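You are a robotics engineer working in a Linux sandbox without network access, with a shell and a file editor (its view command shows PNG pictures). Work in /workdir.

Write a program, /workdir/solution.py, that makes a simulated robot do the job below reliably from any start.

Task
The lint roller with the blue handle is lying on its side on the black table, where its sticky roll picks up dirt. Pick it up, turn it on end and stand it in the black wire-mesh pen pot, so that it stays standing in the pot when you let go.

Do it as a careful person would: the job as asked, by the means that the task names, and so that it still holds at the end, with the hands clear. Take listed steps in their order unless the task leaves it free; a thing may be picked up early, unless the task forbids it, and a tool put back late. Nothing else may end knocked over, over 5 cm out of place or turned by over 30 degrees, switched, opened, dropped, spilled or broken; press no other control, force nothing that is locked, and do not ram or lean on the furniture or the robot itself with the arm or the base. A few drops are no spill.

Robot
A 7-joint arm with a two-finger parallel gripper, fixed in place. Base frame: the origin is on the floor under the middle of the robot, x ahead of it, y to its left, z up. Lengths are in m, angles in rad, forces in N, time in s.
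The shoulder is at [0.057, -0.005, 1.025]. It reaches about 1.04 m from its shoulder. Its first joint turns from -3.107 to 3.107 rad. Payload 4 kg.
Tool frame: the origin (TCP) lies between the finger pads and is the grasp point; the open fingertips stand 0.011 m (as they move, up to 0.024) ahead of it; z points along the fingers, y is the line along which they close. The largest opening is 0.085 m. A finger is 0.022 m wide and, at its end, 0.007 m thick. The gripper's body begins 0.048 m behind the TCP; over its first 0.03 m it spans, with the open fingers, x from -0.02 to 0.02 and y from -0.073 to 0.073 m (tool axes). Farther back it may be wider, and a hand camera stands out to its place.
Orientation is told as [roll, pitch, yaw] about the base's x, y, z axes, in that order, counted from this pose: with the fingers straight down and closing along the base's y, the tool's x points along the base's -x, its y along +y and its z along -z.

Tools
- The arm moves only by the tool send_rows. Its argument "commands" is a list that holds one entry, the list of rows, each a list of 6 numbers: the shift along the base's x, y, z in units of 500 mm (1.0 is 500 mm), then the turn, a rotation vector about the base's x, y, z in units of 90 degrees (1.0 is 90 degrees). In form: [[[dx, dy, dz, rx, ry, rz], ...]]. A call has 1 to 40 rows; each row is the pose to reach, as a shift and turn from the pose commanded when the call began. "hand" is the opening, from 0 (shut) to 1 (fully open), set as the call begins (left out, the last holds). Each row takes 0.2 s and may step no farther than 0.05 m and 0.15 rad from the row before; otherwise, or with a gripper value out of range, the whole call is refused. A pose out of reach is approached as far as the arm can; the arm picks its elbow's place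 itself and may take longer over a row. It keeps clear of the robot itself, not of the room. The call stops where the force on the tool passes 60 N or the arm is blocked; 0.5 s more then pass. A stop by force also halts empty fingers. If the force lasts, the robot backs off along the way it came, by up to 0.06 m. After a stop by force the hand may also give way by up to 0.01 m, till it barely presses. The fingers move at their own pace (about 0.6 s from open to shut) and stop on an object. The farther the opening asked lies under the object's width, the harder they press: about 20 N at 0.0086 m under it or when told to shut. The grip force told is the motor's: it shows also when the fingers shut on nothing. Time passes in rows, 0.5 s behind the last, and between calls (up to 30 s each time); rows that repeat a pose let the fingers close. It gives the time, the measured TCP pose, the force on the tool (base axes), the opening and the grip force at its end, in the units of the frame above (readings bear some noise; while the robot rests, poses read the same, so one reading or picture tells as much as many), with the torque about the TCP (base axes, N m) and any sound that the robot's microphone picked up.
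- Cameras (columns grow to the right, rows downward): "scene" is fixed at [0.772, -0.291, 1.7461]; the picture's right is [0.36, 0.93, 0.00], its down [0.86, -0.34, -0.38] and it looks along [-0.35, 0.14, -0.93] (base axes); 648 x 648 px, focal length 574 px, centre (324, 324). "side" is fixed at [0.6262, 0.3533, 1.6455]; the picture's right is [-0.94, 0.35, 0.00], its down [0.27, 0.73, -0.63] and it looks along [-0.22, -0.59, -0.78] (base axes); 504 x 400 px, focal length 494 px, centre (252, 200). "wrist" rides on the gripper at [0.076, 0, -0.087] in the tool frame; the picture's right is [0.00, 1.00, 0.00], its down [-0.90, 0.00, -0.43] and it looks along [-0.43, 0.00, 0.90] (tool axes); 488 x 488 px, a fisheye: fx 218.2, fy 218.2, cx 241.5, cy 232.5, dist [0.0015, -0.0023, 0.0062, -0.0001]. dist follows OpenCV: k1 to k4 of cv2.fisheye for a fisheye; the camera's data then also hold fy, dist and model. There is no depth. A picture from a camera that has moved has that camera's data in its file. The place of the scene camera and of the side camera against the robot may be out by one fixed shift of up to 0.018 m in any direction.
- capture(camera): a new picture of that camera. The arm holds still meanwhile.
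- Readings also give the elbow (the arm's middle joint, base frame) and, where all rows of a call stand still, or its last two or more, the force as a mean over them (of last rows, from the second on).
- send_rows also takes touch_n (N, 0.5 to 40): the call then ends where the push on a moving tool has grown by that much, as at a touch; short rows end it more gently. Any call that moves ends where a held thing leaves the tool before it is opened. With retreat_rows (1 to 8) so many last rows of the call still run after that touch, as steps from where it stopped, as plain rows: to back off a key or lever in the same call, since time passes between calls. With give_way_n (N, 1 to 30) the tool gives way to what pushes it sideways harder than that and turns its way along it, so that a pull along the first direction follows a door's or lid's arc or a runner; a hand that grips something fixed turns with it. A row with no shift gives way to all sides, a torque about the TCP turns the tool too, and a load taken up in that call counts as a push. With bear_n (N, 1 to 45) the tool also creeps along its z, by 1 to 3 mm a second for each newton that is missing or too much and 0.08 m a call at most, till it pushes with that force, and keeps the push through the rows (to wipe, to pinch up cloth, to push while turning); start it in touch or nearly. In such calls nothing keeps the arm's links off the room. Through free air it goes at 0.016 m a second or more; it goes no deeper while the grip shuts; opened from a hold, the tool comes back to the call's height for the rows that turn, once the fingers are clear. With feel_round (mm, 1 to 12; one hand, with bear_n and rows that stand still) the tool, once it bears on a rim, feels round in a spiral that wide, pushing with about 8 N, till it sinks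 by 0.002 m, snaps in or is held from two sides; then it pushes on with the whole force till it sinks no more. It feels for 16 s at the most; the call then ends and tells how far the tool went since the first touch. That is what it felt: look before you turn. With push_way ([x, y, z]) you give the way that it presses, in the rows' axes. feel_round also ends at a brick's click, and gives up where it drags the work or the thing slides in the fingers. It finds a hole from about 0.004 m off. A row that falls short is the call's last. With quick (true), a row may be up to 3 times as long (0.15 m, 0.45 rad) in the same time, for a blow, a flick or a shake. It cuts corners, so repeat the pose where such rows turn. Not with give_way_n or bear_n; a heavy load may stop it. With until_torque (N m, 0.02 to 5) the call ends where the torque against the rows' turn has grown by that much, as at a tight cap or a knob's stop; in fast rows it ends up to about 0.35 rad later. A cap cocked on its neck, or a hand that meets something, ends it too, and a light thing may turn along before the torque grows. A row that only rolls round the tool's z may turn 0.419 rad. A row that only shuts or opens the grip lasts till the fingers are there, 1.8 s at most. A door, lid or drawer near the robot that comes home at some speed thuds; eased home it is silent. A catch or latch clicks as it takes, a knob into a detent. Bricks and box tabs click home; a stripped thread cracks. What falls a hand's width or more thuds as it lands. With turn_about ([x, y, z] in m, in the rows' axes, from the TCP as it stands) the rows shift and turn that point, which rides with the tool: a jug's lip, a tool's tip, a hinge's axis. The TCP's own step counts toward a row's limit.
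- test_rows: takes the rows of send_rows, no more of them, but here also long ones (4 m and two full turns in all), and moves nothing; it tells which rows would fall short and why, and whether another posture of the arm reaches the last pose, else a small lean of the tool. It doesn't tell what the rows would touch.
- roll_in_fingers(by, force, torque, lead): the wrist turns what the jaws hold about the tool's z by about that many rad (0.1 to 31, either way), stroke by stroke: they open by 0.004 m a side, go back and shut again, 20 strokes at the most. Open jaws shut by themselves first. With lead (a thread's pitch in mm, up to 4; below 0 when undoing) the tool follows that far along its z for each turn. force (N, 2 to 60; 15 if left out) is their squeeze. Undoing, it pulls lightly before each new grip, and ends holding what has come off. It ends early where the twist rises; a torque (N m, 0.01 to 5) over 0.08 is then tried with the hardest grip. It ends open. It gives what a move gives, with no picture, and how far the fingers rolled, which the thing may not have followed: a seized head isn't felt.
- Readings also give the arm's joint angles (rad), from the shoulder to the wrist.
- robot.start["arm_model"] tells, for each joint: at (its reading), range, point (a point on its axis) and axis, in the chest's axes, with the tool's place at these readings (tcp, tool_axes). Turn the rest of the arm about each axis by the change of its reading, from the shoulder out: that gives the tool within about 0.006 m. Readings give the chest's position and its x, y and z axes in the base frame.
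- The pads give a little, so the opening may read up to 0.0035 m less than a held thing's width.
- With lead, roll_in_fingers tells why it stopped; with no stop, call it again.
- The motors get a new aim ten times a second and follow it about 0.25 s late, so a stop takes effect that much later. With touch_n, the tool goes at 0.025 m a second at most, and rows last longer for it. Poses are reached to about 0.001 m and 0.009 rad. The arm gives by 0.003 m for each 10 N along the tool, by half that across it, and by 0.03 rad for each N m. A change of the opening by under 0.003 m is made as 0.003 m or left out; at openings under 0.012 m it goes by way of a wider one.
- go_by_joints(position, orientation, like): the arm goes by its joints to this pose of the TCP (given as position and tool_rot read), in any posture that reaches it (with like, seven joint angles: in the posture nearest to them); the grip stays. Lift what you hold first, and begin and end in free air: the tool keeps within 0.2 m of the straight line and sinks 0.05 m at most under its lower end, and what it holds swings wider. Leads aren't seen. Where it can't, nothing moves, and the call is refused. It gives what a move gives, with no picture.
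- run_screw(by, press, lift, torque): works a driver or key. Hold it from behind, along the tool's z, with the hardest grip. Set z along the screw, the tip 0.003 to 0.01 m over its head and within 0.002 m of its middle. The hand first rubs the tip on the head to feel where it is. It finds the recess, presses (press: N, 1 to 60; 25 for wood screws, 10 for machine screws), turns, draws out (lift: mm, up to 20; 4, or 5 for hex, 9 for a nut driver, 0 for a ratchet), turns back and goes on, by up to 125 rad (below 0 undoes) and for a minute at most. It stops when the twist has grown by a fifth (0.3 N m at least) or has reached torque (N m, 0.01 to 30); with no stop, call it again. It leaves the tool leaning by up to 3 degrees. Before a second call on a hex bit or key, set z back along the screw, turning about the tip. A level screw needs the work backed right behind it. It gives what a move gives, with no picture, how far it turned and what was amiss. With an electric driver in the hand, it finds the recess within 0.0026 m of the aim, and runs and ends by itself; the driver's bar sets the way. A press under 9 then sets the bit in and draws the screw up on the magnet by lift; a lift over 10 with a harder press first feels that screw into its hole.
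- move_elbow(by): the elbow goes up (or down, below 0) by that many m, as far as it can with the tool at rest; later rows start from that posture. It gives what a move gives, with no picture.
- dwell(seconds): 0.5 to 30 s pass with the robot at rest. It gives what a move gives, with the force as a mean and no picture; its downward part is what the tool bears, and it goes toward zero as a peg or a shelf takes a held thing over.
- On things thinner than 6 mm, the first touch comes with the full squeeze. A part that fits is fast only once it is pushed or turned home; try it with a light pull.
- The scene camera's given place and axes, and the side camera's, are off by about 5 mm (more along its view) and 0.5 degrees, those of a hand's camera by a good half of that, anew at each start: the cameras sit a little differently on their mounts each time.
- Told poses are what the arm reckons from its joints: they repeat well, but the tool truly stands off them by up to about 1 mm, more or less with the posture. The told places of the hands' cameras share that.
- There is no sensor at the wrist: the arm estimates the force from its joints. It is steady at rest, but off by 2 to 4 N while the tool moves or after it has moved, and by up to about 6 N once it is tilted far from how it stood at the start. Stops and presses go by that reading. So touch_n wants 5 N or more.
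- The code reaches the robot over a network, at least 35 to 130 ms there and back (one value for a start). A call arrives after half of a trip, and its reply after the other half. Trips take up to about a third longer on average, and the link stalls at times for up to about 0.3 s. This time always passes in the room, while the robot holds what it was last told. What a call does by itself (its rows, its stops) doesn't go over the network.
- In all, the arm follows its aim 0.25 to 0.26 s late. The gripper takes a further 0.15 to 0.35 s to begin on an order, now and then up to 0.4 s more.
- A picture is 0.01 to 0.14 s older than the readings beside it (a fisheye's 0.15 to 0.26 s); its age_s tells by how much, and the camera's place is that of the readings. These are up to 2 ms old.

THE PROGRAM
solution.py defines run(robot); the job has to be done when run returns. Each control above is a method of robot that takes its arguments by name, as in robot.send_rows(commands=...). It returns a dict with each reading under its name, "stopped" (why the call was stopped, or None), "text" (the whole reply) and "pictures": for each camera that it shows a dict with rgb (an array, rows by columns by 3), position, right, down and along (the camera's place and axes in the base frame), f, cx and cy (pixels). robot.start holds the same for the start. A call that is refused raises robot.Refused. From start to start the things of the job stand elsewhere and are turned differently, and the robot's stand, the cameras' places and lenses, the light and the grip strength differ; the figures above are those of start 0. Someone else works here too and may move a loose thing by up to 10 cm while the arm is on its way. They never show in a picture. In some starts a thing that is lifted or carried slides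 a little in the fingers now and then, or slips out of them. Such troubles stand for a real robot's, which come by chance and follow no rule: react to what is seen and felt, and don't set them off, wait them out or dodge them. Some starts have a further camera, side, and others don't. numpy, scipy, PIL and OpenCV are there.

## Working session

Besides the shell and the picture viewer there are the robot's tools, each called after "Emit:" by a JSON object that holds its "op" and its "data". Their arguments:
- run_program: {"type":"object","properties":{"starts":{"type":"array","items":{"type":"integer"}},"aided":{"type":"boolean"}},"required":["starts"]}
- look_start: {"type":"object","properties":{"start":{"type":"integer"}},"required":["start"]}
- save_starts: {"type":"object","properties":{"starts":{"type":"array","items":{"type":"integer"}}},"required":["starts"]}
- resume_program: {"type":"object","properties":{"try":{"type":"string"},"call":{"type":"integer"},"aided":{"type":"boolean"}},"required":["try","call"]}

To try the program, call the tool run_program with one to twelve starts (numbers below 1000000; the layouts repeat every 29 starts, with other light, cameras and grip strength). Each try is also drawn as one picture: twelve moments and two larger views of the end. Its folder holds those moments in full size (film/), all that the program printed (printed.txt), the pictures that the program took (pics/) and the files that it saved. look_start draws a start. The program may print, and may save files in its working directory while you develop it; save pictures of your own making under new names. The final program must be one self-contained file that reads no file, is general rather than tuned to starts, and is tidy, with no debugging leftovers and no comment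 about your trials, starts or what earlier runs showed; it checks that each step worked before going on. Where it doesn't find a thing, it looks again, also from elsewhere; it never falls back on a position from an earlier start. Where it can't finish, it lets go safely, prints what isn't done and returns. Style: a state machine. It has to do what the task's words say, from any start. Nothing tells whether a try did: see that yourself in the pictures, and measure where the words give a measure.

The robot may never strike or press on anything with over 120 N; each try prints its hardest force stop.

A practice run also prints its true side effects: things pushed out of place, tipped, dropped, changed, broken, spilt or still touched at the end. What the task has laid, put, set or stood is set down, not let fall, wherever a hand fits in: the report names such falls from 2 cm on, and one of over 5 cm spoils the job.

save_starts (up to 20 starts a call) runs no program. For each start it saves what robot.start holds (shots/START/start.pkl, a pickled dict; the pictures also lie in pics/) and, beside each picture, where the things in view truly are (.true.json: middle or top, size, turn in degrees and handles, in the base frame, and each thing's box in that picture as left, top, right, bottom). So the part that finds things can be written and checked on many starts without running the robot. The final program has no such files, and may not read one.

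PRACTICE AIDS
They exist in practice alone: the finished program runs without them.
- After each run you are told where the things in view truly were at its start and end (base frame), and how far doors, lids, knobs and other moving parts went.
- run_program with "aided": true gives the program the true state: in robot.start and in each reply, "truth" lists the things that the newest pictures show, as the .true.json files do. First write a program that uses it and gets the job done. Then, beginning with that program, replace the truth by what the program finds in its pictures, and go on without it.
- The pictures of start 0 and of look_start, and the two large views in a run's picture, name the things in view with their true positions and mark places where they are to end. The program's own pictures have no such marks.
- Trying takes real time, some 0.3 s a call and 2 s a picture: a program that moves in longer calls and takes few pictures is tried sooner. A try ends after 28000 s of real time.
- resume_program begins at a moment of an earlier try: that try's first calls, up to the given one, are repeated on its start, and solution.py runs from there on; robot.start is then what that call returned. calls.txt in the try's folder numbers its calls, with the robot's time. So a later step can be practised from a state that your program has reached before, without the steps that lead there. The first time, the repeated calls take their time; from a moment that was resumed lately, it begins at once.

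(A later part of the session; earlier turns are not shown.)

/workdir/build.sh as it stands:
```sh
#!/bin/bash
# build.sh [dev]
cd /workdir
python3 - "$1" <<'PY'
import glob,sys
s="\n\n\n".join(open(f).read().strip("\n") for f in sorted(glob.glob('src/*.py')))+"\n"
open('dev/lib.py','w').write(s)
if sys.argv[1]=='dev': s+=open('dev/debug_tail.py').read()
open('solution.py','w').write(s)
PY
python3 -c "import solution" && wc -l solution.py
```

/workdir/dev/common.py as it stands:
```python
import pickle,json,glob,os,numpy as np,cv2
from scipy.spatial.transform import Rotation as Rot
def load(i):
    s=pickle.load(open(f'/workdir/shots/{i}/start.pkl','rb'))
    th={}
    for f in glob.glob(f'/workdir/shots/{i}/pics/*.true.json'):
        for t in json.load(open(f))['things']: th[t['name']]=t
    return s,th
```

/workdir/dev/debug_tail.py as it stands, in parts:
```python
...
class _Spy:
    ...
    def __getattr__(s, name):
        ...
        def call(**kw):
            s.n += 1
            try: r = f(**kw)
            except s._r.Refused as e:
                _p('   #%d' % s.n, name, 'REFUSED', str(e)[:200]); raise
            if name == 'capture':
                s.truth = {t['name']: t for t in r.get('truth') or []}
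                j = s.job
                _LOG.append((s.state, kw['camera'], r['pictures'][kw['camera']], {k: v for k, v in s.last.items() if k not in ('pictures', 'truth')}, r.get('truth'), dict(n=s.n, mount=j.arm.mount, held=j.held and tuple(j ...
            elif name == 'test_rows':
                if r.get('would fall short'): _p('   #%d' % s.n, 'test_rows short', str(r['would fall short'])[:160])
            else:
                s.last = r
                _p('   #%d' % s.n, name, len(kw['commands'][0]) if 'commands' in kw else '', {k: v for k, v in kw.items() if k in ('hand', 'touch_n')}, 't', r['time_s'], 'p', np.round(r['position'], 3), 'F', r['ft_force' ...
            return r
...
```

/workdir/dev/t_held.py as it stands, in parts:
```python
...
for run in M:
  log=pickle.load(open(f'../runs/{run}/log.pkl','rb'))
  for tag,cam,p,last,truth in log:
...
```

```bash
cd /workdir && cut -c1-190 runs/006_start2/trace.txt; grep -h "find_\|mount" runs/006_start14/trace.txt runs/006_start4/trace.txt | cut -c1-150
```

```text
SURVEY 
      find_lying_roller scene [ 0.806 -0.174  0.786] [-0.584  0.812  0.   ]
      find_pot scene ok score 0.72 at [0.621 0.096] ERR [ 7.4 -2.4]
APPROACH 
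   #1 go_by_joints  {} t 9.1 p [ 0.791 -0.177  0.977] F [2.5, 1.1, 0.4] w 0.0851 0.0 q [-0.18  1.04  0.05  0.42  0.07  1.44 -0.75]  
INSPECT 
      find_lying_roller wrist [ 0.798 -0.169  0.786] [-0.579  0.815  0.   ] ERR [ 1.9 -1.5  0. ] ax 0.2
   #4 send_rows 22 {} t 14.2 p [ 0.791 -0.178  0.979] F [0.8, 1.5, 0.4] w 0.0851 0.0 q [-0.15  1.04  0.23  0.42 -0.1   1.44 -2.22]  {"joints allow a turn about the tool's z of": [0.873, -5.4
      mount_error [ -0.2  -0.1 -10. ]
      find_pot wrist ok score 0.38 at [0.612 0.105] ERR [-2.1  6.6]
   #6 send_rows 22 {} t 19.4 p [ 0.79  -0.177  0.976] F [2.1, 0.6, -0.2] w 0.0851 0.1 q [-0.19  1.04  0.01  0.42  0.11  1.43 -0.76]  {"joints allow a turn about the tool's z of": [2.443, -3.
INSPECT 
      find_lying_roller wrist [ 0.795 -0.166  0.786] [-0.583  0.813  0.   ] ERR [-0.9  2.1  0. ] ax 0.0
      find_pot wrist None score 0.04 at [0.755 0.015] ERR [141.4 -83.4]
      find_pot scene ok score 0.72 at [0.621 0.096] ERR [ 7.4 -2.4]
APPROACH 
   #9 go_by_joints  {} t 21.1 p [ 0.788 -0.171  0.977] F [1.6, -0.2, 0.2] w 0.0851 0.1 q [-0.18  1.02  0.01  0.46  0.11  1.41 -0.78]  
INSPECT 
      find_lying_roller wrist [ 0.795 -0.166  0.786] [-0.582  0.813  0.   ] ERR [-1.1  2.   0. ] ax 0.0
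      find_pot wrist None score 0.06 at [0.756 0.011] ERR [141.9 -87.4]
      find_pot scene ok score 0.73 at [0.621 0.096] ERR [ 7.4 -2.4]
TAKE lean -15 bank -5 face -1 pot 0
   #13 send_rows 5 {'hand': 0.49411764705882355} t 23.7 p [ 0.788 -0.171  0.977] F [1.8, -0.3, 0.1] w 0.0419 0.0 q [-0.18  1.02  0.01  0.46  0.11  1.41 -0.78]  {"joints allow a turn about th
   #14 send_rows 8 {} t 26.0 p [ 0.8   -0.18   0.834] F [2.3, 0.4, -0.1] w 0.0419 0.0 q [-0.18  1.12  0.02  0.69  0.11  1.09 -0.81]  {"joints allow a turn about the tool's z of": [2.443, -4.
      find_lying_roller wrist [ 0.796 -0.166  0.786] [-0.583  0.812  0.   ] ERR [-0.3  2.1  0. ] ax 0.1
      find_pot wrist None score 0.00 at [ 0.458 -0.049] ERR [-156.1 -147.4]
      find_pot scene ok score 0.72 at [0.621 0.096] ERR [ 7.4 -2.4]
   #17 send_rows 12 {'touch_n': 8} t 29.4 p [ 0.81  -0.187  0.791] F [2.9, 1.6, -0.1] w 0.0419 0.0 q [-0.2   1.2   0.02  0.65  0.1   1.04 -0.8 ]  {"joints allow a turn about the tool's z of"
   #18 send_rows 5 {'hand': 0.0} t 31.4 p [ 0.81  -0.187  0.791] F [2.6, 1.6, 0.0] w 0.0224 44.0 q [-0.2   1.2   0.02  0.65  0.1   1.04 -0.8 ]  {"joints allow a turn about the tool's z of": 
      find_held_roller station -26.9 lean -167.9 side 0.4 off 3.3 ERRfoot [-1.5  2.5 -4.7] ax 2.9
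RELAY 
   #21 send_rows 21 {} t 36.8 p [ 0.572 -0.227  0.808] F [1.3, 1.7, 0.0] w 0.0224 44.1 q [-0.09  0.88  0.34  1.37 -0.    0.96 -1.67]  {"joints allow a turn about the tool's z of": [2.094, -5
   #22 send_rows 8 {'touch_n': 6} t 39.0 p [ 0.572 -0.227  0.792] F [1.6, -0.8, 0.7] w 0.0224 44.3 q [-0.1   0.9   0.34  1.38 -0.01  0.92 -1.67]  {"joints allow a turn about the tool's z of"
   #23 send_rows 5 {'hand': 0.49411764705882355} t 41.0 p [ 0.572 -0.227  0.791] F [0.9, 0.3, 0.0] w 0.0419 0.1 q [-0.1   0.9   0.34  1.38 -0.01  0.92 -1.67]  {"joints allow a turn about the
   #24 send_rows 7 {} t 42.9 p [ 0.578 -0.215  0.838] F [-0.5, -0.5, -0.4] w 0.0419 0.1 q [-0.07  0.84  0.35  1.34 -0.    1.03 -1.68]  {"joints allow a turn about the tool's z of": [2.094, -
   #25 send_rows 10 {} t 45.5 p [ 0.589 -0.193  1.026] F [1.4, -0.9, -0.9] w 0.0419 0.0 q [-0.04  0.68  0.39  1.    0.02  1.52 -1.65]  {"joints allow a turn about the tool's z of": [1.745, -
      find_lying_roller wrist [ 0.584 -0.205  0.786] [0.411 0.912 0.   ] ERR [0.3 0.5 0. ] ax 0.0
APPROACH 
   #27 go_by_joints  {} t 57.2 p [ 0.548 -0.287  0.962] F [-0.7, -1.0, -3.3] w 0.0419 0.1 q [-0.83  0.83 -0.01  1.04 -0.55  1.54  2.06]  
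INSPECT 
      find_lying_roller wrist [ 0.583 -0.207  0.786] [0.412 0.911 0.   ] ERR [-1.3 -1.1  0. ] ax 0.1
      find_pot wrist ok score 0.57 at [0.614 0.11 ] ERR [ 0.4 11.6]
TAKE lean 35 bank 0 face 1 pot 1
   #30 send_rows 5 {'hand': 0.49411764705882355} t 59.1 p [ 0.548 -0.287  0.961] F [-0.8, -1.2, -3.3] w 0.0419 0.0 q [-0.83  0.83 -0.01  1.04 -0.55  1.54  2.06]  {"joints allow a turn about 
   #31 send_rows 8 {} t 61.3 p [ 0.558 -0.26   0.826] F [-1.2, -0.2, -1.6] w 0.0419 0.0 q [-0.8   0.96 -0.02  1.24 -0.59  1.24  2.21]  {"joints allow a turn about the tool's z of": [5.585, -
      find_lying_roller wrist [ 0.583 -0.207  0.786] [0.41  0.912 0.   ] ERR [-1.3 -0.7  0. ] ax 0.0
      find_pot wrist None score 0.16 at [0.612 0.121] ERR [-1.6 23.1]
      find_pot scene ok score 0.73 at [0.621 0.096] ERR [ 7.4 -2.4]
   #34 send_rows 12 {'touch_n': 8} t 64.7 p [ 0.57  -0.236  0.789] F [-0.8, -2.2, -2.7] w 0.0419 0.1 q [-0.76  1.   -0.04  1.29 -0.6   1.14  2.22]  {"joints allow a turn about the tool's z o
   #35 send_rows 5 {'hand': 0.0} t 66.8 p [ 0.57  -0.236  0.789] F [-1.3, -2.1, -2.7] w 0.0215 44.0 q [-0.76  1.01 -0.04  1.28 -0.6   1.14  2.22]  {"joints allow a turn about the tool's z of
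      find_held_roller station -30.6 lean 35.4 side 0.2 off 0.9 ERRfoot [-1.8 -1.6  2.7] ax 0.5
LIFT 
   #37 send_rows 9 {} t 69.6 p [ 0.57  -0.236  0.915] F [-1.3, -0.6, -3.9] w 0.0215 44.1 q [-0.75  0.83 -0.02  1.2  -0.57  1.36  2.08]  {"joints allow a turn about the tool's z of": [5.411, 
      find_held_roller station -30.8 lean 35.4 side 0.2 off 0.7 ERRfoot [-1.7 -1.5  3.4] ax 0.6
      find_pot wrist ok score 0.57 at [0.613 0.111] ERR [-0.6 12.6]
CARRY 
   #40 send_rows 21 {} t 74.9 p [ 0.51  -0.082  1.006] F [0.5, -0.8, 0.6] w 0.0215 44.3 q [0.09 0.49 0.08 1.41 0.3  1.41 1.67]  {"joints allow a turn about the tool's z of": [5.934, -1.571]}
   #41 send_rows 21 {} t 79.7 p [0.562 0.142 1.022] F [0.9, 1.5, 1.1] w 0.0215 43.5 q [0.76 0.39 0.01 1.93 1.24 0.96 1.03]  {"joints allow a turn about the tool's z of": [4.189, -2.094]}
ALIGN 
      find_held_roller station -31.6 lean 35.1 side -0.1 off 0.1 ERRfoot [-3.7  0.9  0.9] ax 0.2
      find_pot wrist ok score 0.34 at [0.612 0.096] ERR [-1.6 -2.4]
   #44 send_rows 7 {} t 82.2 p [0.614 0.096 1.023] F [2.8, 3.3, -0.3] w 0.0215 44.3 q [0.63 0.41 0.06 1.9  1.31 0.83 1.08]  {"joints allow a turn about the tool's z of": [6.283, -1.92]}
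ALIGN 
      find_held_roller station -31.6 lean 35.0 side 0.0 off -0.3 ERRfoot [-3.9  0.5  1.3] ax 0.1
      find_pot wrist ok score 0.51 at [0.609 0.099] ERR [-5.1  1.1]
   #47 send_rows 3 {} t 84.0 p [0.609 0.1   1.022] F [2.5, 3.3, 0.7] w 0.0215 43.1 q [0.65 0.41 0.06 1.9  1.31 0.84 1.08]  {"joints allow a turn about the tool's z of": [6.283, -1.92]}
ALIGN 
      find_held_roller station -31.5 lean 35.0 side -0.0 off -0.5 ERRfoot [-3.9  0.9  1. ] ax 0.1
      find_pot wrist ok score 0.48 at [0.609 0.099] ERR [-5.1  1.1]
LOWER 
   #50 send_rows 25 {'touch_n': 5} t 90.1 p [0.61  0.101 0.911] F [2.5, 4.1, 0.7] w 0.0215 43.9 q [0.69 0.64 0.12 2.   1.59 0.76 0.62]  {"joints allow a turn about the tool's z of": [3.665, 
   #51 send_rows 15 {'touch_n': 5} t 93.0 p [0.609 0.101 0.905] F [2.2, 3.6, 2.5] w 0.0215 43.6 q [0.69 0.65 0.12 2.01 1.61 0.76 0.6 ] stopped in row 12: the force on the tool changed by as 
      find_held_roller station -31.5 lean 35.1 side -0.0 off 0.3 ERRfoot [-3.5  0.6  1.3] ax 0.3
      find_pot wrist ok score 0.27 at [0.615 0.09 ] ERR [ 1.4 -7.9]
RELEASE 
   #53 send_rows 5 {'hand': 1.0} t 95.7 p [0.609 0.1   0.905] F [3.0, 2.5, 2.6] w 0.0851 0.0 q [0.69 0.65 0.13 2.01 1.61 0.76 0.6 ]  {"joints allow a turn about the tool's z of": [3.665, -2.
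   #54 send_rows 12 {} t 98.6 p [0.531 0.146 0.968] F [2.0, 1.6, 1.7] w 0.0851 0.0 q [0.84 0.46 0.03 2.06 1.34 0.95 0.76]  {"joints allow a turn about the tool's z of": [3.84, -2.269]}
   #55 send_rows 7 {} t 100.6 p [0.531 0.146 1.028] F [3.8, 1.7, 1.4] w 0.0851 0.0 q [0.83 0.34 0.   1.98 1.22 1.01 0.99]  {"joints allow a turn about the tool's z of": [4.189, -2.094]}
VERIFY 
   #56 dwell  {} t 102.2 p [0.531 0.146 1.028] F [3.7, 1.9, 1.4] w 0.0851 0.0 q [0.83 0.34 0.   1.98 1.22 1.01 0.99]  
      find_standing_roller wrist [0.611 0.099 0.871] [ 0.001 -0.001 -1.   ] ERR [-0.9 -0.2 -1. ] ax 0.1
      find_pot wrist ok score 0.46 at [0.614 0.097] ERR [-0.1 -1.4]
      find_lying_roller scene [ 0.762 -0.153  0.786] [0.912 0.411 0.   ]
      find_pot scene ok score 0.72 at [ 0.446 -0.112] ERR [-2.9  6.7]
      find_lying_roller wrist [ 0.765 -0.157  0.786] [0.911 0.412 0.   ] ERR [3.3 2.3 0. ] ax 0.1
      mount_error [ 0.1  2.1 -8.6]
      find_pot wrist None score 0.17 at [ 0.524 -0.221] ERR [  75.1 -102.3]
      find_lying_roller wrist [ 0.762 -0.16   0.786] [0.912 0.41  0.   ] ERR [ 0.5 -1.3  0. ] ax 0.0
      find_pot wrist None score 0.13 at [0.596 0.011] ERR [147.1 130.2]
      find_pot scene ok score 0.73 at [ 0.446 -0.112] ERR [-2.9  6.7]
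      find_lying_roller wrist [ 0.763 -0.16   0.786] [0.911 0.412 0.   ] ERR [ 1.3 -0.8  0. ] ax 0.1
      find_pot wrist None score 0.05 at [ 0.59  -0.014] ERR [140.6 105.2]
      find_pot scene ok score 0.72 at [ 0.446 -0.112] ERR [-2.9  6.7]
      find_held_roller station -30.9 lean 35.9 side -0.4 off -0.4 ERRfoot [-0.7 -0.9  2.4] ax 0.5
      find_held_roller station -30.8 lean 35.7 side -0.3 off -0.5 ERRfoot [ 0.3 -1.2  2.5] ax 0.6
      find_pot wrist None score 0.10 at [0.588 0.02 ] ERR [138.6 138.7]
      find_pot scene ok score 0.73 at [ 0.446 -0.112] ERR [-2.9  6.7]
      find_held_roller station -30.2 lean 35.6 side -0.6 off -1.5 ERRfoot [-0.7 -1.9  1.8] ax 0.6
      find_pot wrist ok score 0.29 at [ 0.451 -0.12 ] ERR [ 1.6 -1.3]
      find_held_roller station -30.1 lean 35.6 side -0.5 off -1.0 ERRfoot [-1.3 -1.9  1.6] ax 0.4
      find_pot wrist ok score 0.53 at [ 0.447 -0.121] ERR [-2.4 -2.3]
      find_held_roller station -30.1 lean 35.7 side -0.6 off -1.1 ERRfoot [-1.3 -1.6  1.2] ax 0.5
      find_pot wrist ok score 0.51 at [ 0.447 -0.121] ERR [-1.9 -2.3]
      find_held_roller station -30.0 lean 35.9 side -0.6 off -1.1 ERRfoot [-0.2 -1.9  1.8] ax 0.9
      find_pot wrist ok score 0.36 at [ 0.449 -0.113] ERR [0.1 6.2]
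      find_standing_roller wrist [ 0.448 -0.121  0.871] [ 0.007  0.001 -1.   ] ERR [ 0.4 -0.8 -0.7] ax 0.4
      find_pot wrist ok score 0.63 at [ 0.45  -0.119] ERR [1.1 0.2]
      find_lying_roller scene [0.822 0.08  0.786] [-0.241  0.971  0.   ]
      find_pot scene ok score 0.74 at [ 0.641 -0.12 ] ERR [ 1.9 -8.6]
      find_lying_roller wrist [0.821 0.086 0.786] [-0.239  0.971  0.   ] ERR [ 1.2 -0.9  0. ] ax 0.1
      mount_error [ 4.  -1.8 -7.7]
      find_pot wrist None score 0.10 at [ 0.77  -0.023] ERR [131.4  88.4]
      find_lying_roller wrist [0.82  0.086 0.786] [-0.234  0.972  0.   ] ERR [ 0.4 -0.8  0. ] ax 0.4
      find_pot wrist ok score 0.34 at [ 0.631 -0.116] ERR [-8.1 -5.1]
      find_lying_roller wrist [0.819 0.087 0.786] [-0.234  0.972  0.   ] ERR [-1.2 -0.3  0. ] ax 0.4
      find_pot wrist None score 0.13 at [0.742 0.005] ERR [102.9 115.9]
      find_pot scene ok score 0.74 at [ 0.641 -0.12 ] ERR [ 1.9 -8.6]
      find_held_roller station -38.1 lean 35.3 side 0.5 off -9.5 ERRfoot [-1.7 -1.7  2.8] ax 0.4
      find_held_roller station -33.7 lean 32.0 side 0.7 off -14.1 ERRfoot [-1.8 -6.3  6.9] ax 3.1
      find_pot wrist None score 0.14 at [0.775 0.027] ERR [135.9 138.4]
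      find_pot scene ok score 0.74 at [ 0.641 -0.12 ] ERR [ 1.9 -8.6]
      find_held_roller station -38.5 lean 35.4 side 0.4 off -9.6 ERRfoot [-2.4  1.9  0.4] ax 0.8
      find_pot wrist ok score 0.34 at [ 0.64  -0.111] ERR [1.4 0.4]
      find_held_roller station -38.9 lean 35.4 side 0.4 off -9.6 ERRfoot [-2.3  0.9  0.6] ax 0.8
      find_pot wrist ok score 0.60 at [ 0.635 -0.108] ERR [-3.6  2.9]
      find_held_roller station -38.5 lean 35.4 side 0.4 off -9.6 ERRfoot [-1.2  1.6  0.9] ax 0.9
      find_pot wrist ok score 0.58 at [ 0.636 -0.109] ERR [-3.1  2.4]
      find_held_roller station -38.6 lean 35.7 side 0.4 off -9.0 ERRfoot [-1.7  1.1  1.1] ax 0.9
      find_pot wrist None score 0.26 at [ 0.771 -0.007] ERR [132.4 103.9]
      find_pot scene ok score 0.52 at [ 0.64 -0.12] ERR [ 1.4 -8.6]
      find_standing_roller wrist [ 0.638 -0.111  0.87 ] [ 0.012 -0.005 -1.   ] ERR [ 0.2 -0.3 -2. ] ax 0.8
      find_pot wrist ok score 0.60 at [ 0.639 -0.112] ERR [-0.1 -0.6]
```

View /workdir/runs/006_start2/film.png

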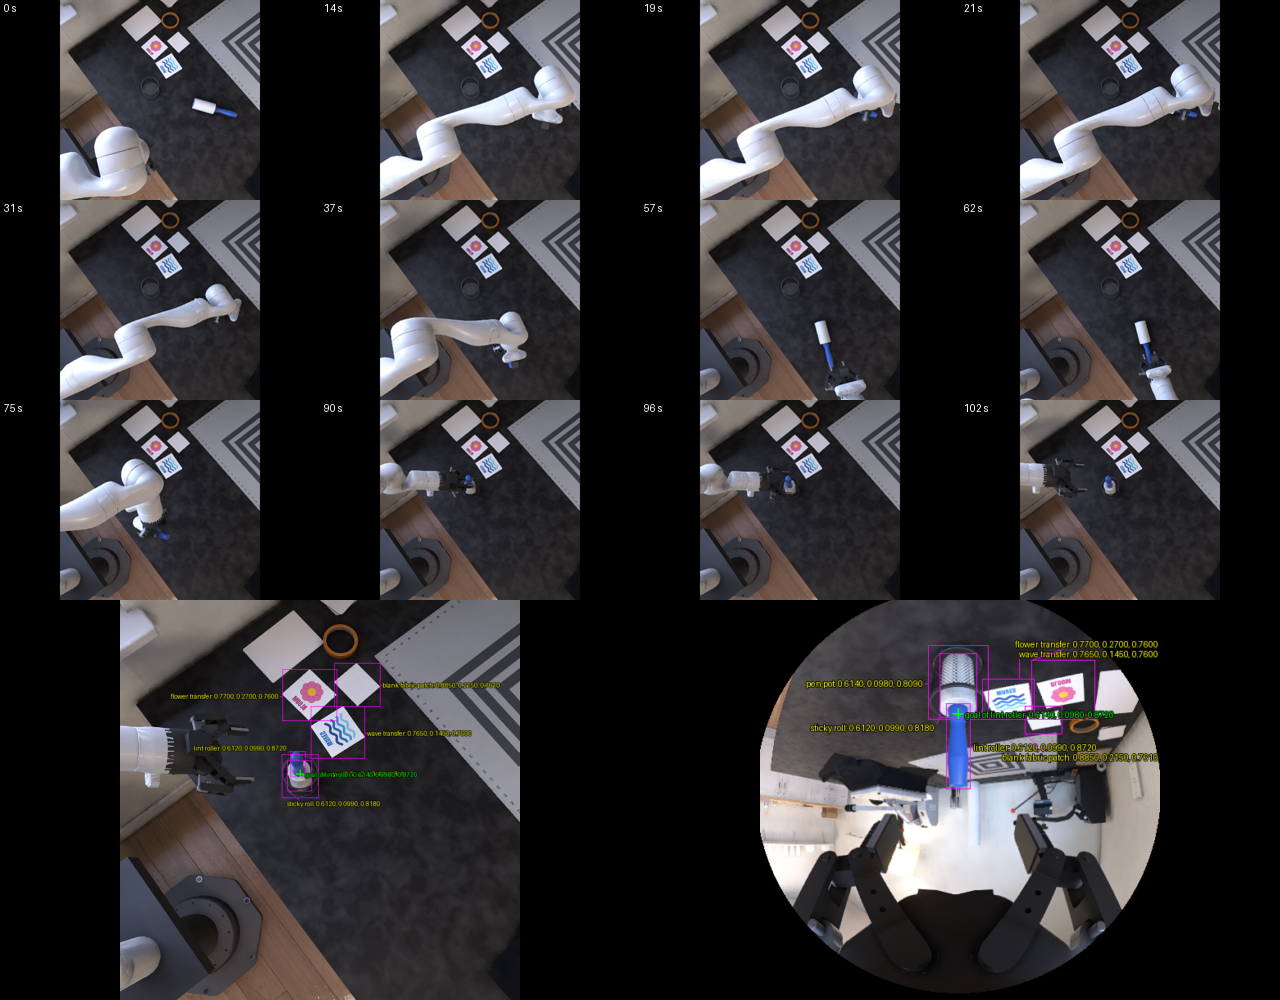

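```bash
cd /workdir && sed -i "s/and 'mean' not in k}/and 'mean' not in k and 'joints allow' not in k}/" dev/debug_tail.py && ./build.sh dev
```

```text
1276 solution.py
```

Emit:
{"op": "run_program", "data": {"starts": [100,101,102,103,104,105,106,107,108,109,110,111], "aided": true}}

```text
start 100: the program ran to its end; ended at 115 s after 77 calls; force stops 0; side effects: none; picture: runs/007_start100/film.png
truly, at the start (base frame, m): lint roller middle [0.885, 0.154, 0.786], turned 42.0 degrees; pen pot middle [0.652, 0.118, 0.809], turned -28.0 degrees
truly, at the end (base frame, m): lint roller middle [0.652, 0.118, 0.872], turned 174.0 degrees; pen pot middle [0.652, 0.118, 0.809], turned -28.0 degrees; sticky roll middle [0.652, 0.118, 0.818], turned to -2.3 degrees (shut 0.0, open 360.0); wave transfer middle [0.765, 0.195, 0.76], its own corners [[0.719, 0.249, 0.76], [0.711, 0.149, 0.76], [0.811, 0.141, 0.76], [0.819, 0.241, 0.76]], 100% lying open; flower transfer middle [0.77, 0.32, 0.76], its own corners [[0.715, 0.364, 0.76], [0.726, 0.265, 0.76], [0.825, 0.276, 0.76], [0.814, 0.375, 0.76]], 100% lying open; blank fabric patch middle [0.884, 0.264, 0.761], its own corners [[0.84, 0.304, 0.761], [0.848, 0.215, 0.761], [0.928, 0.223, 0.761], [0.919, 0.312, 0.761]], 100% lying open
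truly, parts that move: sticky roll turns from 0 (shut) to 360 (open) degrees: 0 at the start, -5.8 to 0.2 on the way, -2.3 at the end
Done: the lint roller stands in the pen pot.
surv appr insp insp appr insp take lift carr reco surv appr insp appr insp appr insp take lift carr alig carr alig carr alig alig alig lowe rele veri t 115.1

start 101: the program ran to its end; ended at 146 s after 68 calls; force stops 0; side effects: none; picture: runs/007_start101/film.png
truly, at the start (base frame, m): lint roller middle [0.762, -0.159, 0.786], turned 24.0 degrees; pen pot middle [0.449, -0.119, 0.809], turned 127.0 degrees
truly, at the end (base frame, m): lint roller middle [0.448, -0.123, 0.872], turned -123.0 degrees; pen pot middle [0.449, -0.119, 0.809], turned 127.0 degrees; sticky roll middle [0.448, -0.123, 0.818], turned to -6.6 degrees (shut 0.0, open 360.0); wave transfer middle [0.715, 0.195, 0.76], its own corners [[0.67, 0.249, 0.76], [0.661, 0.15, 0.76], [0.76, 0.141, 0.76], [0.769, 0.24, 0.76]], 100% lying open
truly, parts that move: sticky roll turns from 0 (shut) to 360 (open) degrees: 0 at the start, -6.6 to 8.4 on the way, -6.6 at the end
Done: the lint roller stands in the pen pot.
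surv appr insp insp appr insp take lift carr alig carr alig carr alig carr alig carr alig carr alig carr alig alig lowe rele veri t 145.5

start 102: the program ran to its end; ended at 142 s after 94 calls; force stops 0; side effects: none; picture: runs/007_start102/film.png
truly, at the start (base frame, m): lint roller middle [0.715, 0.214, 0.786], turned 75.0 degrees; pen pot middle [0.263, 0.228, 0.809], turned 70.0 degrees
truly, at the end (base frame, m): lint roller middle [0.715, 0.215, 0.786], turned 75.0 degrees; pen pot middle [0.263, 0.228, 0.809], turned 70.0 degrees; sticky roll middle [0.729, 0.267, 0.786], turned to 1.3 degrees (shut 0.0, open 360.0); wave transfer middle [0.565, 0.345, 0.76], its own corners [[0.52, 0.399, 0.76], [0.511, 0.299, 0.76], [0.611, 0.291, 0.76], [0.619, 0.39, 0.76]], 100% lying open; blank fabric patch middle [0.685, 0.415, 0.761], its own corners [[0.642, 0.457, 0.761], [0.648, 0.367, 0.761], [0.728, 0.373, 0.761], [0.722, 0.463, 0.761]], 100% lying open; craft mat middle [1.003, 0.138, 0.761], turned -90.0 degrees; flower transfer middle [0.57, 0.47, 0.76], its own corners [[0.515, 0.514, 0.76], [0.526, 0.415, 0.76], [0.625, 0.425, 0.76], [0.615, 0.525, 0.76]], 100% lying open; heat tape roll middle [0.725, 0.535, 0.767], turned -90.0 degrees
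truly, parts that move: sticky roll turns from 0 (shut) to 360 (open) degrees: 0 at the start, -4.7 to 1.3 on the way, 1.3 at the end
Not done: the lint roller is not seen standing in the pen pot (no success in turning the roller on end beside the pot).
surv appr insp insp appr insp take lift carr alig carr alig carr alig carr alig carr alig carr alig carr alig carr alig carr alig carr alig carr alig carr alig carr alig carr alig carr alig carr alig give t 142.1

start 103: the program ran to its end; ended at 104 s after 56 calls; force stops 0; side effects: none; picture: runs/007_start103/film.png
truly, at the start (base frame, m): lint roller middle [0.776, 0.04, 0.786], turned 179.0 degrees; pen pot middle [0.605, 0.188, 0.809], turned 174.0 degrees
truly, at the end (base frame, m): lint roller middle [0.604, 0.188, 0.872], turned -90.0 degrees; pen pot middle [0.605, 0.188, 0.809], turned 174.0 degrees; sticky roll middle [0.604, 0.188, 0.818], turned to 2.0 degrees (shut 0.0, open 360.0); wave transfer middle [0.765, 0.195, 0.76], its own corners [[0.72, 0.249, 0.76], [0.711, 0.149, 0.76], [0.81, 0.141, 0.76], [0.819, 0.24, 0.76]], 100% lying open; flower transfer middle [0.77, 0.32, 0.76], its own corners [[0.715, 0.364, 0.76], [0.726, 0.265, 0.76], [0.825, 0.275, 0.76], [0.815, 0.375, 0.76]], 100% lying open; blank fabric patch middle [0.885, 0.265, 0.761], its own corners [[0.842, 0.307, 0.761], [0.848, 0.217, 0.761], [0.928, 0.223, 0.761], [0.922, 0.312, 0.761]], 100% lying open
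truly, parts that move: sticky roll turns from 0 (shut) to 360 (open) degrees: 0 at the start, 0 to 2 on the way, 2 at the end
Done: the lint roller stands in the pen pot.
surv appr insp insp appr insp take rela appr insp take lift carr alig alig lowe rele veri t 104.1

start 104: the program ran to its end; ended at 68 s after 32 calls; force stops 0; side effects: none; picture: runs/007_start104/film.png
truly, at the start (base frame, m): lint roller middle [0.688, -0.063, 0.786], turned -92.0 degrees; pen pot middle [0.478, -0.008, 0.809], turned 115.0 degrees
truly, at the end (base frame, m): lint roller middle [0.477, -0.006, 0.872], turned -121.0 degrees; pen pot middle [0.478, -0.008, 0.809], turned 115.0 degrees; sticky roll middle [0.477, -0.006, 0.818], turned to 1.1 degrees (shut 0.0, open 360.0)
truly, parts that move: sticky roll turns from 0 (shut) to 360 (open) degrees: 0 at the start, 0 to 1.1 on the way, 1.1 at the end
Done: the lint roller stands in the pen pot.
surv appr insp insp take lift carr alig alig lowe rele veri t 68.3

start 105: the program ran to its end; ended at 82 s after 50 calls; force stops 0; side effects: none; picture: runs/007_start105/film.png
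truly, at the start (base frame, m): lint roller middle [0.765, -0.158, 0.786], turned 73.0 degrees; pen pot middle [0.508, -0.029, 0.809], turned -173.0 degrees; sticky roll middle [0.781, -0.106, 0.786], turned to 0.0 degrees (shut 0.0, open 360.0)
truly, at the end (base frame, m): lint roller middle [0.508, -0.028, 0.872], turned -79.0 degrees; pen pot middle [0.508, -0.029, 0.809], turned -173.0 degrees; sticky roll middle [0.508, -0.028, 0.818], turned to -0.4 degrees (shut 0.0, open 360.0); wave transfer middle [0.815, 0.195, 0.76], its own corners [[0.77, 0.249, 0.76], [0.761, 0.149, 0.76], [0.86, 0.141, 0.76], [0.869, 0.24, 0.76]], 100% lying open
truly, parts that move: sticky roll turns from 0 (shut) to 360 (open) degrees: 0 at the start, -0.4 to 0.5 on the way, -0.4 at the end
Done: the lint roller stands in the pen pot.
surv appr insp insp appr insp take lift carr alig carr alig carr alig carr alig alig alig lowe rele veri t 82.3

start 106: the program ran to its end; ended at 96 s after 56 calls; force stops 0; side effects: none; picture: runs/007_start106/film.png
truly, at the start (base frame, m): lint roller middle [0.712, -0.289, 0.786], turned -149.0 degrees; pen pot middle [0.551, -0.047, 0.809], turned 25.0 degrees
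truly, at the end (base frame, m): lint roller middle [0.55, -0.047, 0.872], turned -128.0 degrees; pen pot middle [0.551, -0.047, 0.809], turned 25.0 degrees; sticky roll middle [0.55, -0.047, 0.818], turned to -1.8 degrees (shut 0.0, open 360.0); wave transfer middle [0.765, 0.095, 0.76], its own corners [[0.72, 0.149, 0.76], [0.711, 0.049, 0.76], [0.81, 0.041, 0.76], [0.819, 0.14, 0.76]], 100% lying open
truly, parts that move: sticky roll turns from 0 (shut) to 360 (open) degrees: 0 at the start, -2.1 to 0.4 on the way, -1.8 at the end
Done: the lint roller stands in the pen pot.
surv appr insp insp appr insp take rela appr insp take lift carr alig alig lowe rele veri t 95.8

start 107: the program ran to its end; ended at 100 s after 57 calls; force stops 0; side effects: none; picture: runs/007_start107/film.png
truly, at the start (base frame, m): lint roller middle [0.859, -0.052, 0.786], turned 131.0 degrees; pen pot middle [0.681, -0.099, 0.809], turned 130.0 degrees
truly, at the end (base frame, m): lint roller middle [0.681, -0.099, 0.872], turned -122.0 degrees; pen pot middle [0.681, -0.099, 0.809], turned 130.0 degrees; sticky roll middle [0.681, -0.099, 0.818], turned to -14.8 degrees (shut 0.0, open 360.0); wave transfer middle [0.815, 0.195, 0.76], its own corners [[0.77, 0.249, 0.76], [0.761, 0.15, 0.76], [0.86, 0.141, 0.76], [0.869, 0.24, 0.76]], 100% lying open
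truly, parts that move: sticky roll turns from 0 (shut) to 360 (open) degrees: 0 at the start, -16.9 to 0 on the way, -14.8 at the end
Done: the lint roller stands in the pen pot.
surv appr insp insp appr insp take rela appr insp take lift carr alig alig alig lowe rele veri t 100.3

start 108: the program ran to its end; ended at 103 s after 62 calls; force stops 0; side effects: none; picture: runs/007_start108/film.png
truly, at the start (base frame, m): lint roller middle [0.733, -0.159, 0.786], turned 145.0 degrees; pen pot middle [0.483, -0.066, 0.809], turned -92.0 degrees; sticky roll middle [0.689, -0.128, 0.786], turned to 0.0 degrees (shut 0.0, open 360.0)
truly, at the end (base frame, m): lint roller middle [0.482, -0.065, 0.872], turned 50.0 degrees; pen pot middle [0.483, -0.066, 0.809], turned -92.0 degrees; sticky roll middle [0.482, -0.065, 0.818], turned to 0.1 degrees (shut 0.0, open 360.0)
truly, parts that move: sticky roll turns from 0 (shut) to 360 (open) degrees: 0 at the start, -0.4 to 0.7 on the way, 0.1 at the end
Done: the lint roller stands in the pen pot.
surv appr insp insp appr insp take rela appr insp take lift carr alig alig alig lowe rele veri t 102.7

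start 109: the program ran to its end; ended at 76 s after 51 calls; force stops 0; side effects: none; picture: runs/007_start109/film.png
truly, at the start (base frame, m): lint roller middle [0.859, -0.119, 0.786], turned -105.0 degrees; pen pot middle [0.591, -0.022, 0.809], turned 108.0 degrees
truly, at the end (base frame, m): lint roller middle [0.589, -0.023, 0.872], turned -95.0 degrees; pen pot middle [0.591, -0.022, 0.809], turned 108.0 degrees; sticky roll middle [0.589, -0.023, 0.818], turned to 5.5 degrees (shut 0.0, open 360.0)
truly, parts that move: sticky roll turns from 0 (shut) to 360 (open) degrees: 0 at the start, 0 to 5.5 on the way, 5.5 at the end
Done: the lint roller stands in the pen pot.
surv appr insp insp appr insp take lift carr alig carr alig carr alig carr alig alig alig lowe rele veri t 76.0

start 110: the program ran to its end; ended at 133 s after 91 calls; force stops 0; side effects: none; picture: runs/007_start110/film.png
truly, at the start (base frame, m): lint roller middle [0.774, -0.059, 0.786], turned 18.0 degrees; pen pot middle [0.702, 0.212, 0.809], turned 95.0 degrees
truly, at the end (base frame, m): lint roller middle [0.774, -0.059, 0.786], turned 18.0 degrees; pen pot middle [0.702, 0.212, 0.809], turned 95.0 degrees; sticky roll middle [0.826, -0.043, 0.786], turned to 1.8 degrees (shut 0.0, open 360.0); wave transfer middle [0.815, 0.195, 0.76], its own corners [[0.77, 0.249, 0.76], [0.761, 0.149, 0.76], [0.86, 0.141, 0.76], [0.869, 0.24, 0.76]], 100% lying open
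truly, parts that move: sticky roll turns from 0 (shut) to 360 (open) degrees: 0 at the start, 0 to 2.6 on the way, 1.8 at the end
Not done: the lint roller is not seen standing in the pen pot (no success in turning the roller on end beside the pot).
surv appr insp insp appr insp take lift carr alig carr alig carr alig carr alig carr alig carr alig carr alig carr alig carr alig carr alig carr alig carr alig carr alig carr alig carr alig carr alig give t 132.8

start 111: the program ran to its end; ended at 169 s after 110 calls; force stops 0; side effects: none; picture: runs/007_start111/film.png
truly, at the start (base frame, m): lint roller middle [0.604, 0.125, 0.786], turned 180.0 degrees; pen pot middle [0.432, 0.086, 0.809], turned 104.0 degrees
truly, at the end (base frame, m): lint roller middle [0.542, 0.312, 0.786], turned 106.0 degrees; pen pot middle [0.432, 0.086, 0.809], turned 104.0 degrees; sticky roll middle [0.527, 0.364, 0.786], turned to 7.5 degrees (shut 0.0, open 360.0); wave transfer middle [0.715, 0.195, 0.76], its own corners [[0.67, 0.249, 0.76], [0.661, 0.149, 0.76], [0.76, 0.141, 0.76], [0.769, 0.24, 0.76]], 100% lying open; flower transfer middle [0.72, 0.32, 0.76], its own corners [[0.665, 0.364, 0.76], [0.676, 0.265, 0.76], [0.775, 0.275, 0.76], [0.765, 0.375, 0.76]], 100% lying open; blank fabric patch middle [0.835, 0.265, 0.761], its own corners [[0.792, 0.307, 0.761], [0.798, 0.217, 0.761], [0.878, 0.223, 0.761], [0.872, 0.313, 0.761]], 100% lying open; blank photo plate middle [0.75, 0.47, 0.761], turned -87.0 degrees; heat tape roll middle [0.875, 0.385, 0.767], turned -90.0 degrees
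truly, parts that move: sticky roll turns from 0 (shut) to 360 (open) degrees: 0 at the start, 0 to 7.5 on the way, 7.5 at the end
Not done: the lint roller is not seen standing in the pen pot (no success in turning the roller on end beside the pot).
surv appr insp insp appr insp take rela appr insp take lift carr alig carr alig carr alig carr alig carr alig carr alig carr alig carr alig carr alig carr alig carr alig carr alig carr alig carr alig carr alig carr alig give t 168.9
```

```bash
cd /workdir && for s in 102 110 111 101 109; do echo == $s; awk '/^CARRY/{c++} c>=1 && c<=4' runs/007_start$s/trace.txt | grep "find_pot\|short\|REF" | cut -c1-150 | head -9; done; echo; grep -A12 -m1 "^CARRY" runs/007_start100/trace.txt | cut -c1-330; grep -h mount runs/007*/trace.txt
```

```text
== 102
      find_pot wrist None score 0.28 at [0.22  0.094] ERR [ -43.3 -133.6]
      find_pot scene ok score 0.82 at [0.278 0.22 ] ERR [15.2 -7.6]
      find_pot wrist None score 0.19 at [0.317 0.157] ERR [ 54.2 -70.6]
      find_pot scene ok score 0.81 at [0.278 0.22 ] ERR [15.2 -7.6]
      find_pot wrist None score 0.17 at [0.326 0.08 ] ERR [  63.2 -148.1]
      find_pot scene ok score 0.81 at [0.278 0.22 ] ERR [15.2 -7.6]
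      find_pot wrist None score 0.23 at [0.262 0.227] ERR [-0.8 -0.6]
      find_pot scene ok score 0.81 at [0.278 0.22 ] ERR [15.2 -7.6]
== 110
      find_pot wrist None score 0.26 at [0.704 0.212] ERR [ 2.  -0.2]
      find_pot scene ok score 0.58 at [0.701 0.228] ERR [-1.  15.8]
      find_pot wrist None score 0.16 at [0.585 0.251] ERR [-116.5   39.3]
      find_pot scene ok score 0.68 at [0.701 0.228] ERR [-1.  15.8]
      find_pot wrist None score 0.18 at [0.569 0.24 ] ERR [-133.    27.8]
      find_pot scene ok score 0.79 at [0.701 0.228] ERR [-1.  15.8]
      find_pot wrist None score 0.25 at [0.705 0.212] ERR [ 3.  -0.2]
      find_pot scene ok score 0.57 at [0.701 0.228] ERR [-1.  15.8]
== 111
      find_pot wrist None score 0.26 at [0.419 0.024] ERR [-13.4 -62.4]
      find_pot scene ok score 0.81 at [0.432 0.103] ERR [ 0.1 17.1]
      find_pot wrist None score 0.18 at [0.416 0.008] ERR [-15.9 -77.9]
      find_pot scene ok score 0.88 at [0.432 0.103] ERR [ 0.1 17.1]
      find_pot wrist None score 0.15 at [ 0.554 -0.044] ERR [ 122.1 -130.4]
      find_pot scene ok score 0.88 at [0.432 0.103] ERR [ 0.1 17.1]
      find_pot wrist None score 0.26 at [0.418 0.024] ERR [-13.9 -62.4]
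      find_pot scene ok score 0.80 at [0.432 0.103] ERR [ 0.1 17.1]
== 101
      find_pot wrist None score 0.40 at [ 0.448 -0.118] ERR [-0.6  1. ]
      find_pot scene ok score 0.73 at [ 0.444 -0.144] ERR [ -4.6 -25. ]
      find_pot wrist None score 0.24 at [ 0.449 -0.121] ERR [-0.1 -1.5]
      find_pot scene ok score 0.61 at [ 0.444 -0.144] ERR [ -4.6 -25. ]
      find_pot wrist None score 0.17 at [ 0.469 -0.045] ERR [20.4 74.5]
      find_pot scene ok score 0.72 at [ 0.444 -0.144] ERR [ -4.6 -25. ]
      find_pot wrist None score 0.34 at [ 0.45  -0.119] ERR [0.9 0.5]
      find_pot scene ok score 0.59 at [ 0.444 -0.144] ERR [ -4.6 -25. ]
== 109
      find_pot wrist None score 0.27 at [ 0.592 -0.023] ERR [ 0.5 -0.9]
      find_pot scene ok score 0.74 at [ 0.587 -0.025] ERR [-4.5 -2.9]
      find_pot wrist None score 0.22 at [ 0.562 -0.118] ERR [-29.5 -95.9]
      find_pot scene ok score 0.75 at [ 0.586 -0.025] ERR [-5.  -2.9]
      find_pot wrist None score 0.18 at [ 0.627 -0.162] ERR [  35.5 -140.4]
      find_pot scene ok score 0.76 at [ 0.586 -0.025] ERR [-5.  -2.9]
      find_pot wrist ok score 0.31 at [ 0.592 -0.023] ERR [ 1.  -0.9]
      find_pot wrist ok score 0.50 at [ 0.589 -0.025] ERR [-2.5 -3.4]
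      find_pot wrist ok score 0.53 at [ 0.589 -0.026] ERR [-2.  -3.9]

CARRY 
   #24 send_rows 34 {} t 42.0 p [0.76  0.175 0.958] F [0.0, -0.5, 0.2] w 0.0 22.0 q [ 0.26  0.9   0.17  0.78 -0.25  1.22  0.99] stopped in row 12: the held thing left the tool; the commanded pose is now the measured one {'heard': 'thud', 'stopped in row 12': 'the held thing left the tool; the commanded pose is now the measured o
RECOVER 
   #25 send_rows 5 {'hand': 0.49411764705882355} t 44.2 p [0.76  0.175 0.959] F [0.1, -0.5, 0.3] w 0.0416 0.1 q [ 0.26  0.9   0.17  0.78 -0.25  1.22  0.99]  
   #26 send_rows 6 {} t 46.0 p [0.75  0.17  0.997] F [0.1, -1.3, -0.5] w 0.0416 0.0 q [ 0.25  0.85  0.17  0.75 -0.24  1.3   0.98]  
   #27 send_rows 4 {} t 47.4 p [0.751 0.169 1.028] F [0.3, 0.8, 0.1] w 0.0416 0.1 q [ 0.24  0.85  0.17  0.64 -0.24  1.4   0.96]  
   #28 dwell  {} t 49.5 p [0.751 0.17  1.028] F [0.3, 0.8, 0.2] w 0.0416 0.0 q [ 0.25  0.85  0.17  0.64 -0.24  1.4   0.97]  
SURVEY 
      find_lying_roller scene [0.789 0.177 0.786] [0.589 0.808 0.   ] ERR [ 2.2 16.8  0. ] ax 0.7
      find_pot scene None score 0.27 at [0.032 0.192] ERR [-620.3   74. ]
      find_pot side ok score 0.56 at [0.652 0.134] ERR [ 0.2 15.5]
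APPROACH 
   #32 go_by_joints  {} t 55.9 p [0.765 0.075 0.963] F [2.0, 0.7, -0.1] w 0.0416 0.0 q [-0.19  1.16  0.    0.42 -0.73  1.64  0.97]  
      mount_error [ 0.7 -0.7 -3.4]
      mount_error [-3.3  2.6 -2.9]
      mount_error [  4.3  -2.4 -13.9]
      mount_error [-0.8  1.7 -1.1]
      mount_error [ 0.7 -3.2 -2.4]
      mount_error [ 2.8 -1.1 -6. ]
      mount_error [-0.7 -4.7 -4.9]
      mount_error [ 1.9 -0.4 -4.6]
      mount_error [ 5.1 -0.7 -9. ]
      mount_error [ 3.6  2.1 -6.7]
      mount_error [-3.2  1.4 -3.8]
      mount_error [  3.2   0.8 -10.4]
```

```bash
cd /workdir/dev && cat > pick.py <<'EOF'
from common import *
import sys
# pick.py out crop run:state:cam:index ...
ims=[]
for spec in sys.argv[3:]:
    run,st,cam,k=spec.split(':');log=pickle.load(open(glob.glob(f'../runs/{run}/log.pkl')[0],'rb'))
    l=[x for x in log if x[0]==st and x[1]==cam][int(k)];im=l[2]['rgb'][:,:,::-1]
    if sys.argv[2]=='top': im=cv2.resize(im[0:170,160:330],(380,380),interpolation=cv2.INTER_CUBIC)
    else: im=cv2.resize(im,(380,380),interpolation=cv2.INTER_AREA)
    im=im.copy();cv2.putText(im,spec[4:],(3,372),0,0.45,(0,255,255),1);ims.append(im)
while len(ims)%4: ims.append(0*ims[0])
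cv2.imwrite(sys.argv[1],np.vstack([np.hstack(ims[k:k+4]) for k in range(0,len(ims),4)]))
EOF
python3 pick.py ../v/c.png top 007_start102:ALIGN:wrist:0 007_start102:ALIGN:wrist:1 007_start102:ALIGN:wrist:2 007_start110:ALIGN:wrist:0 007_start110:ALIGN:wrist:2 007_start111:ALIGN:wrist:0 007_start101:ALIGN:wrist:0 007_start109:ALIGN:wrist:0
```

```text
(no output)
```

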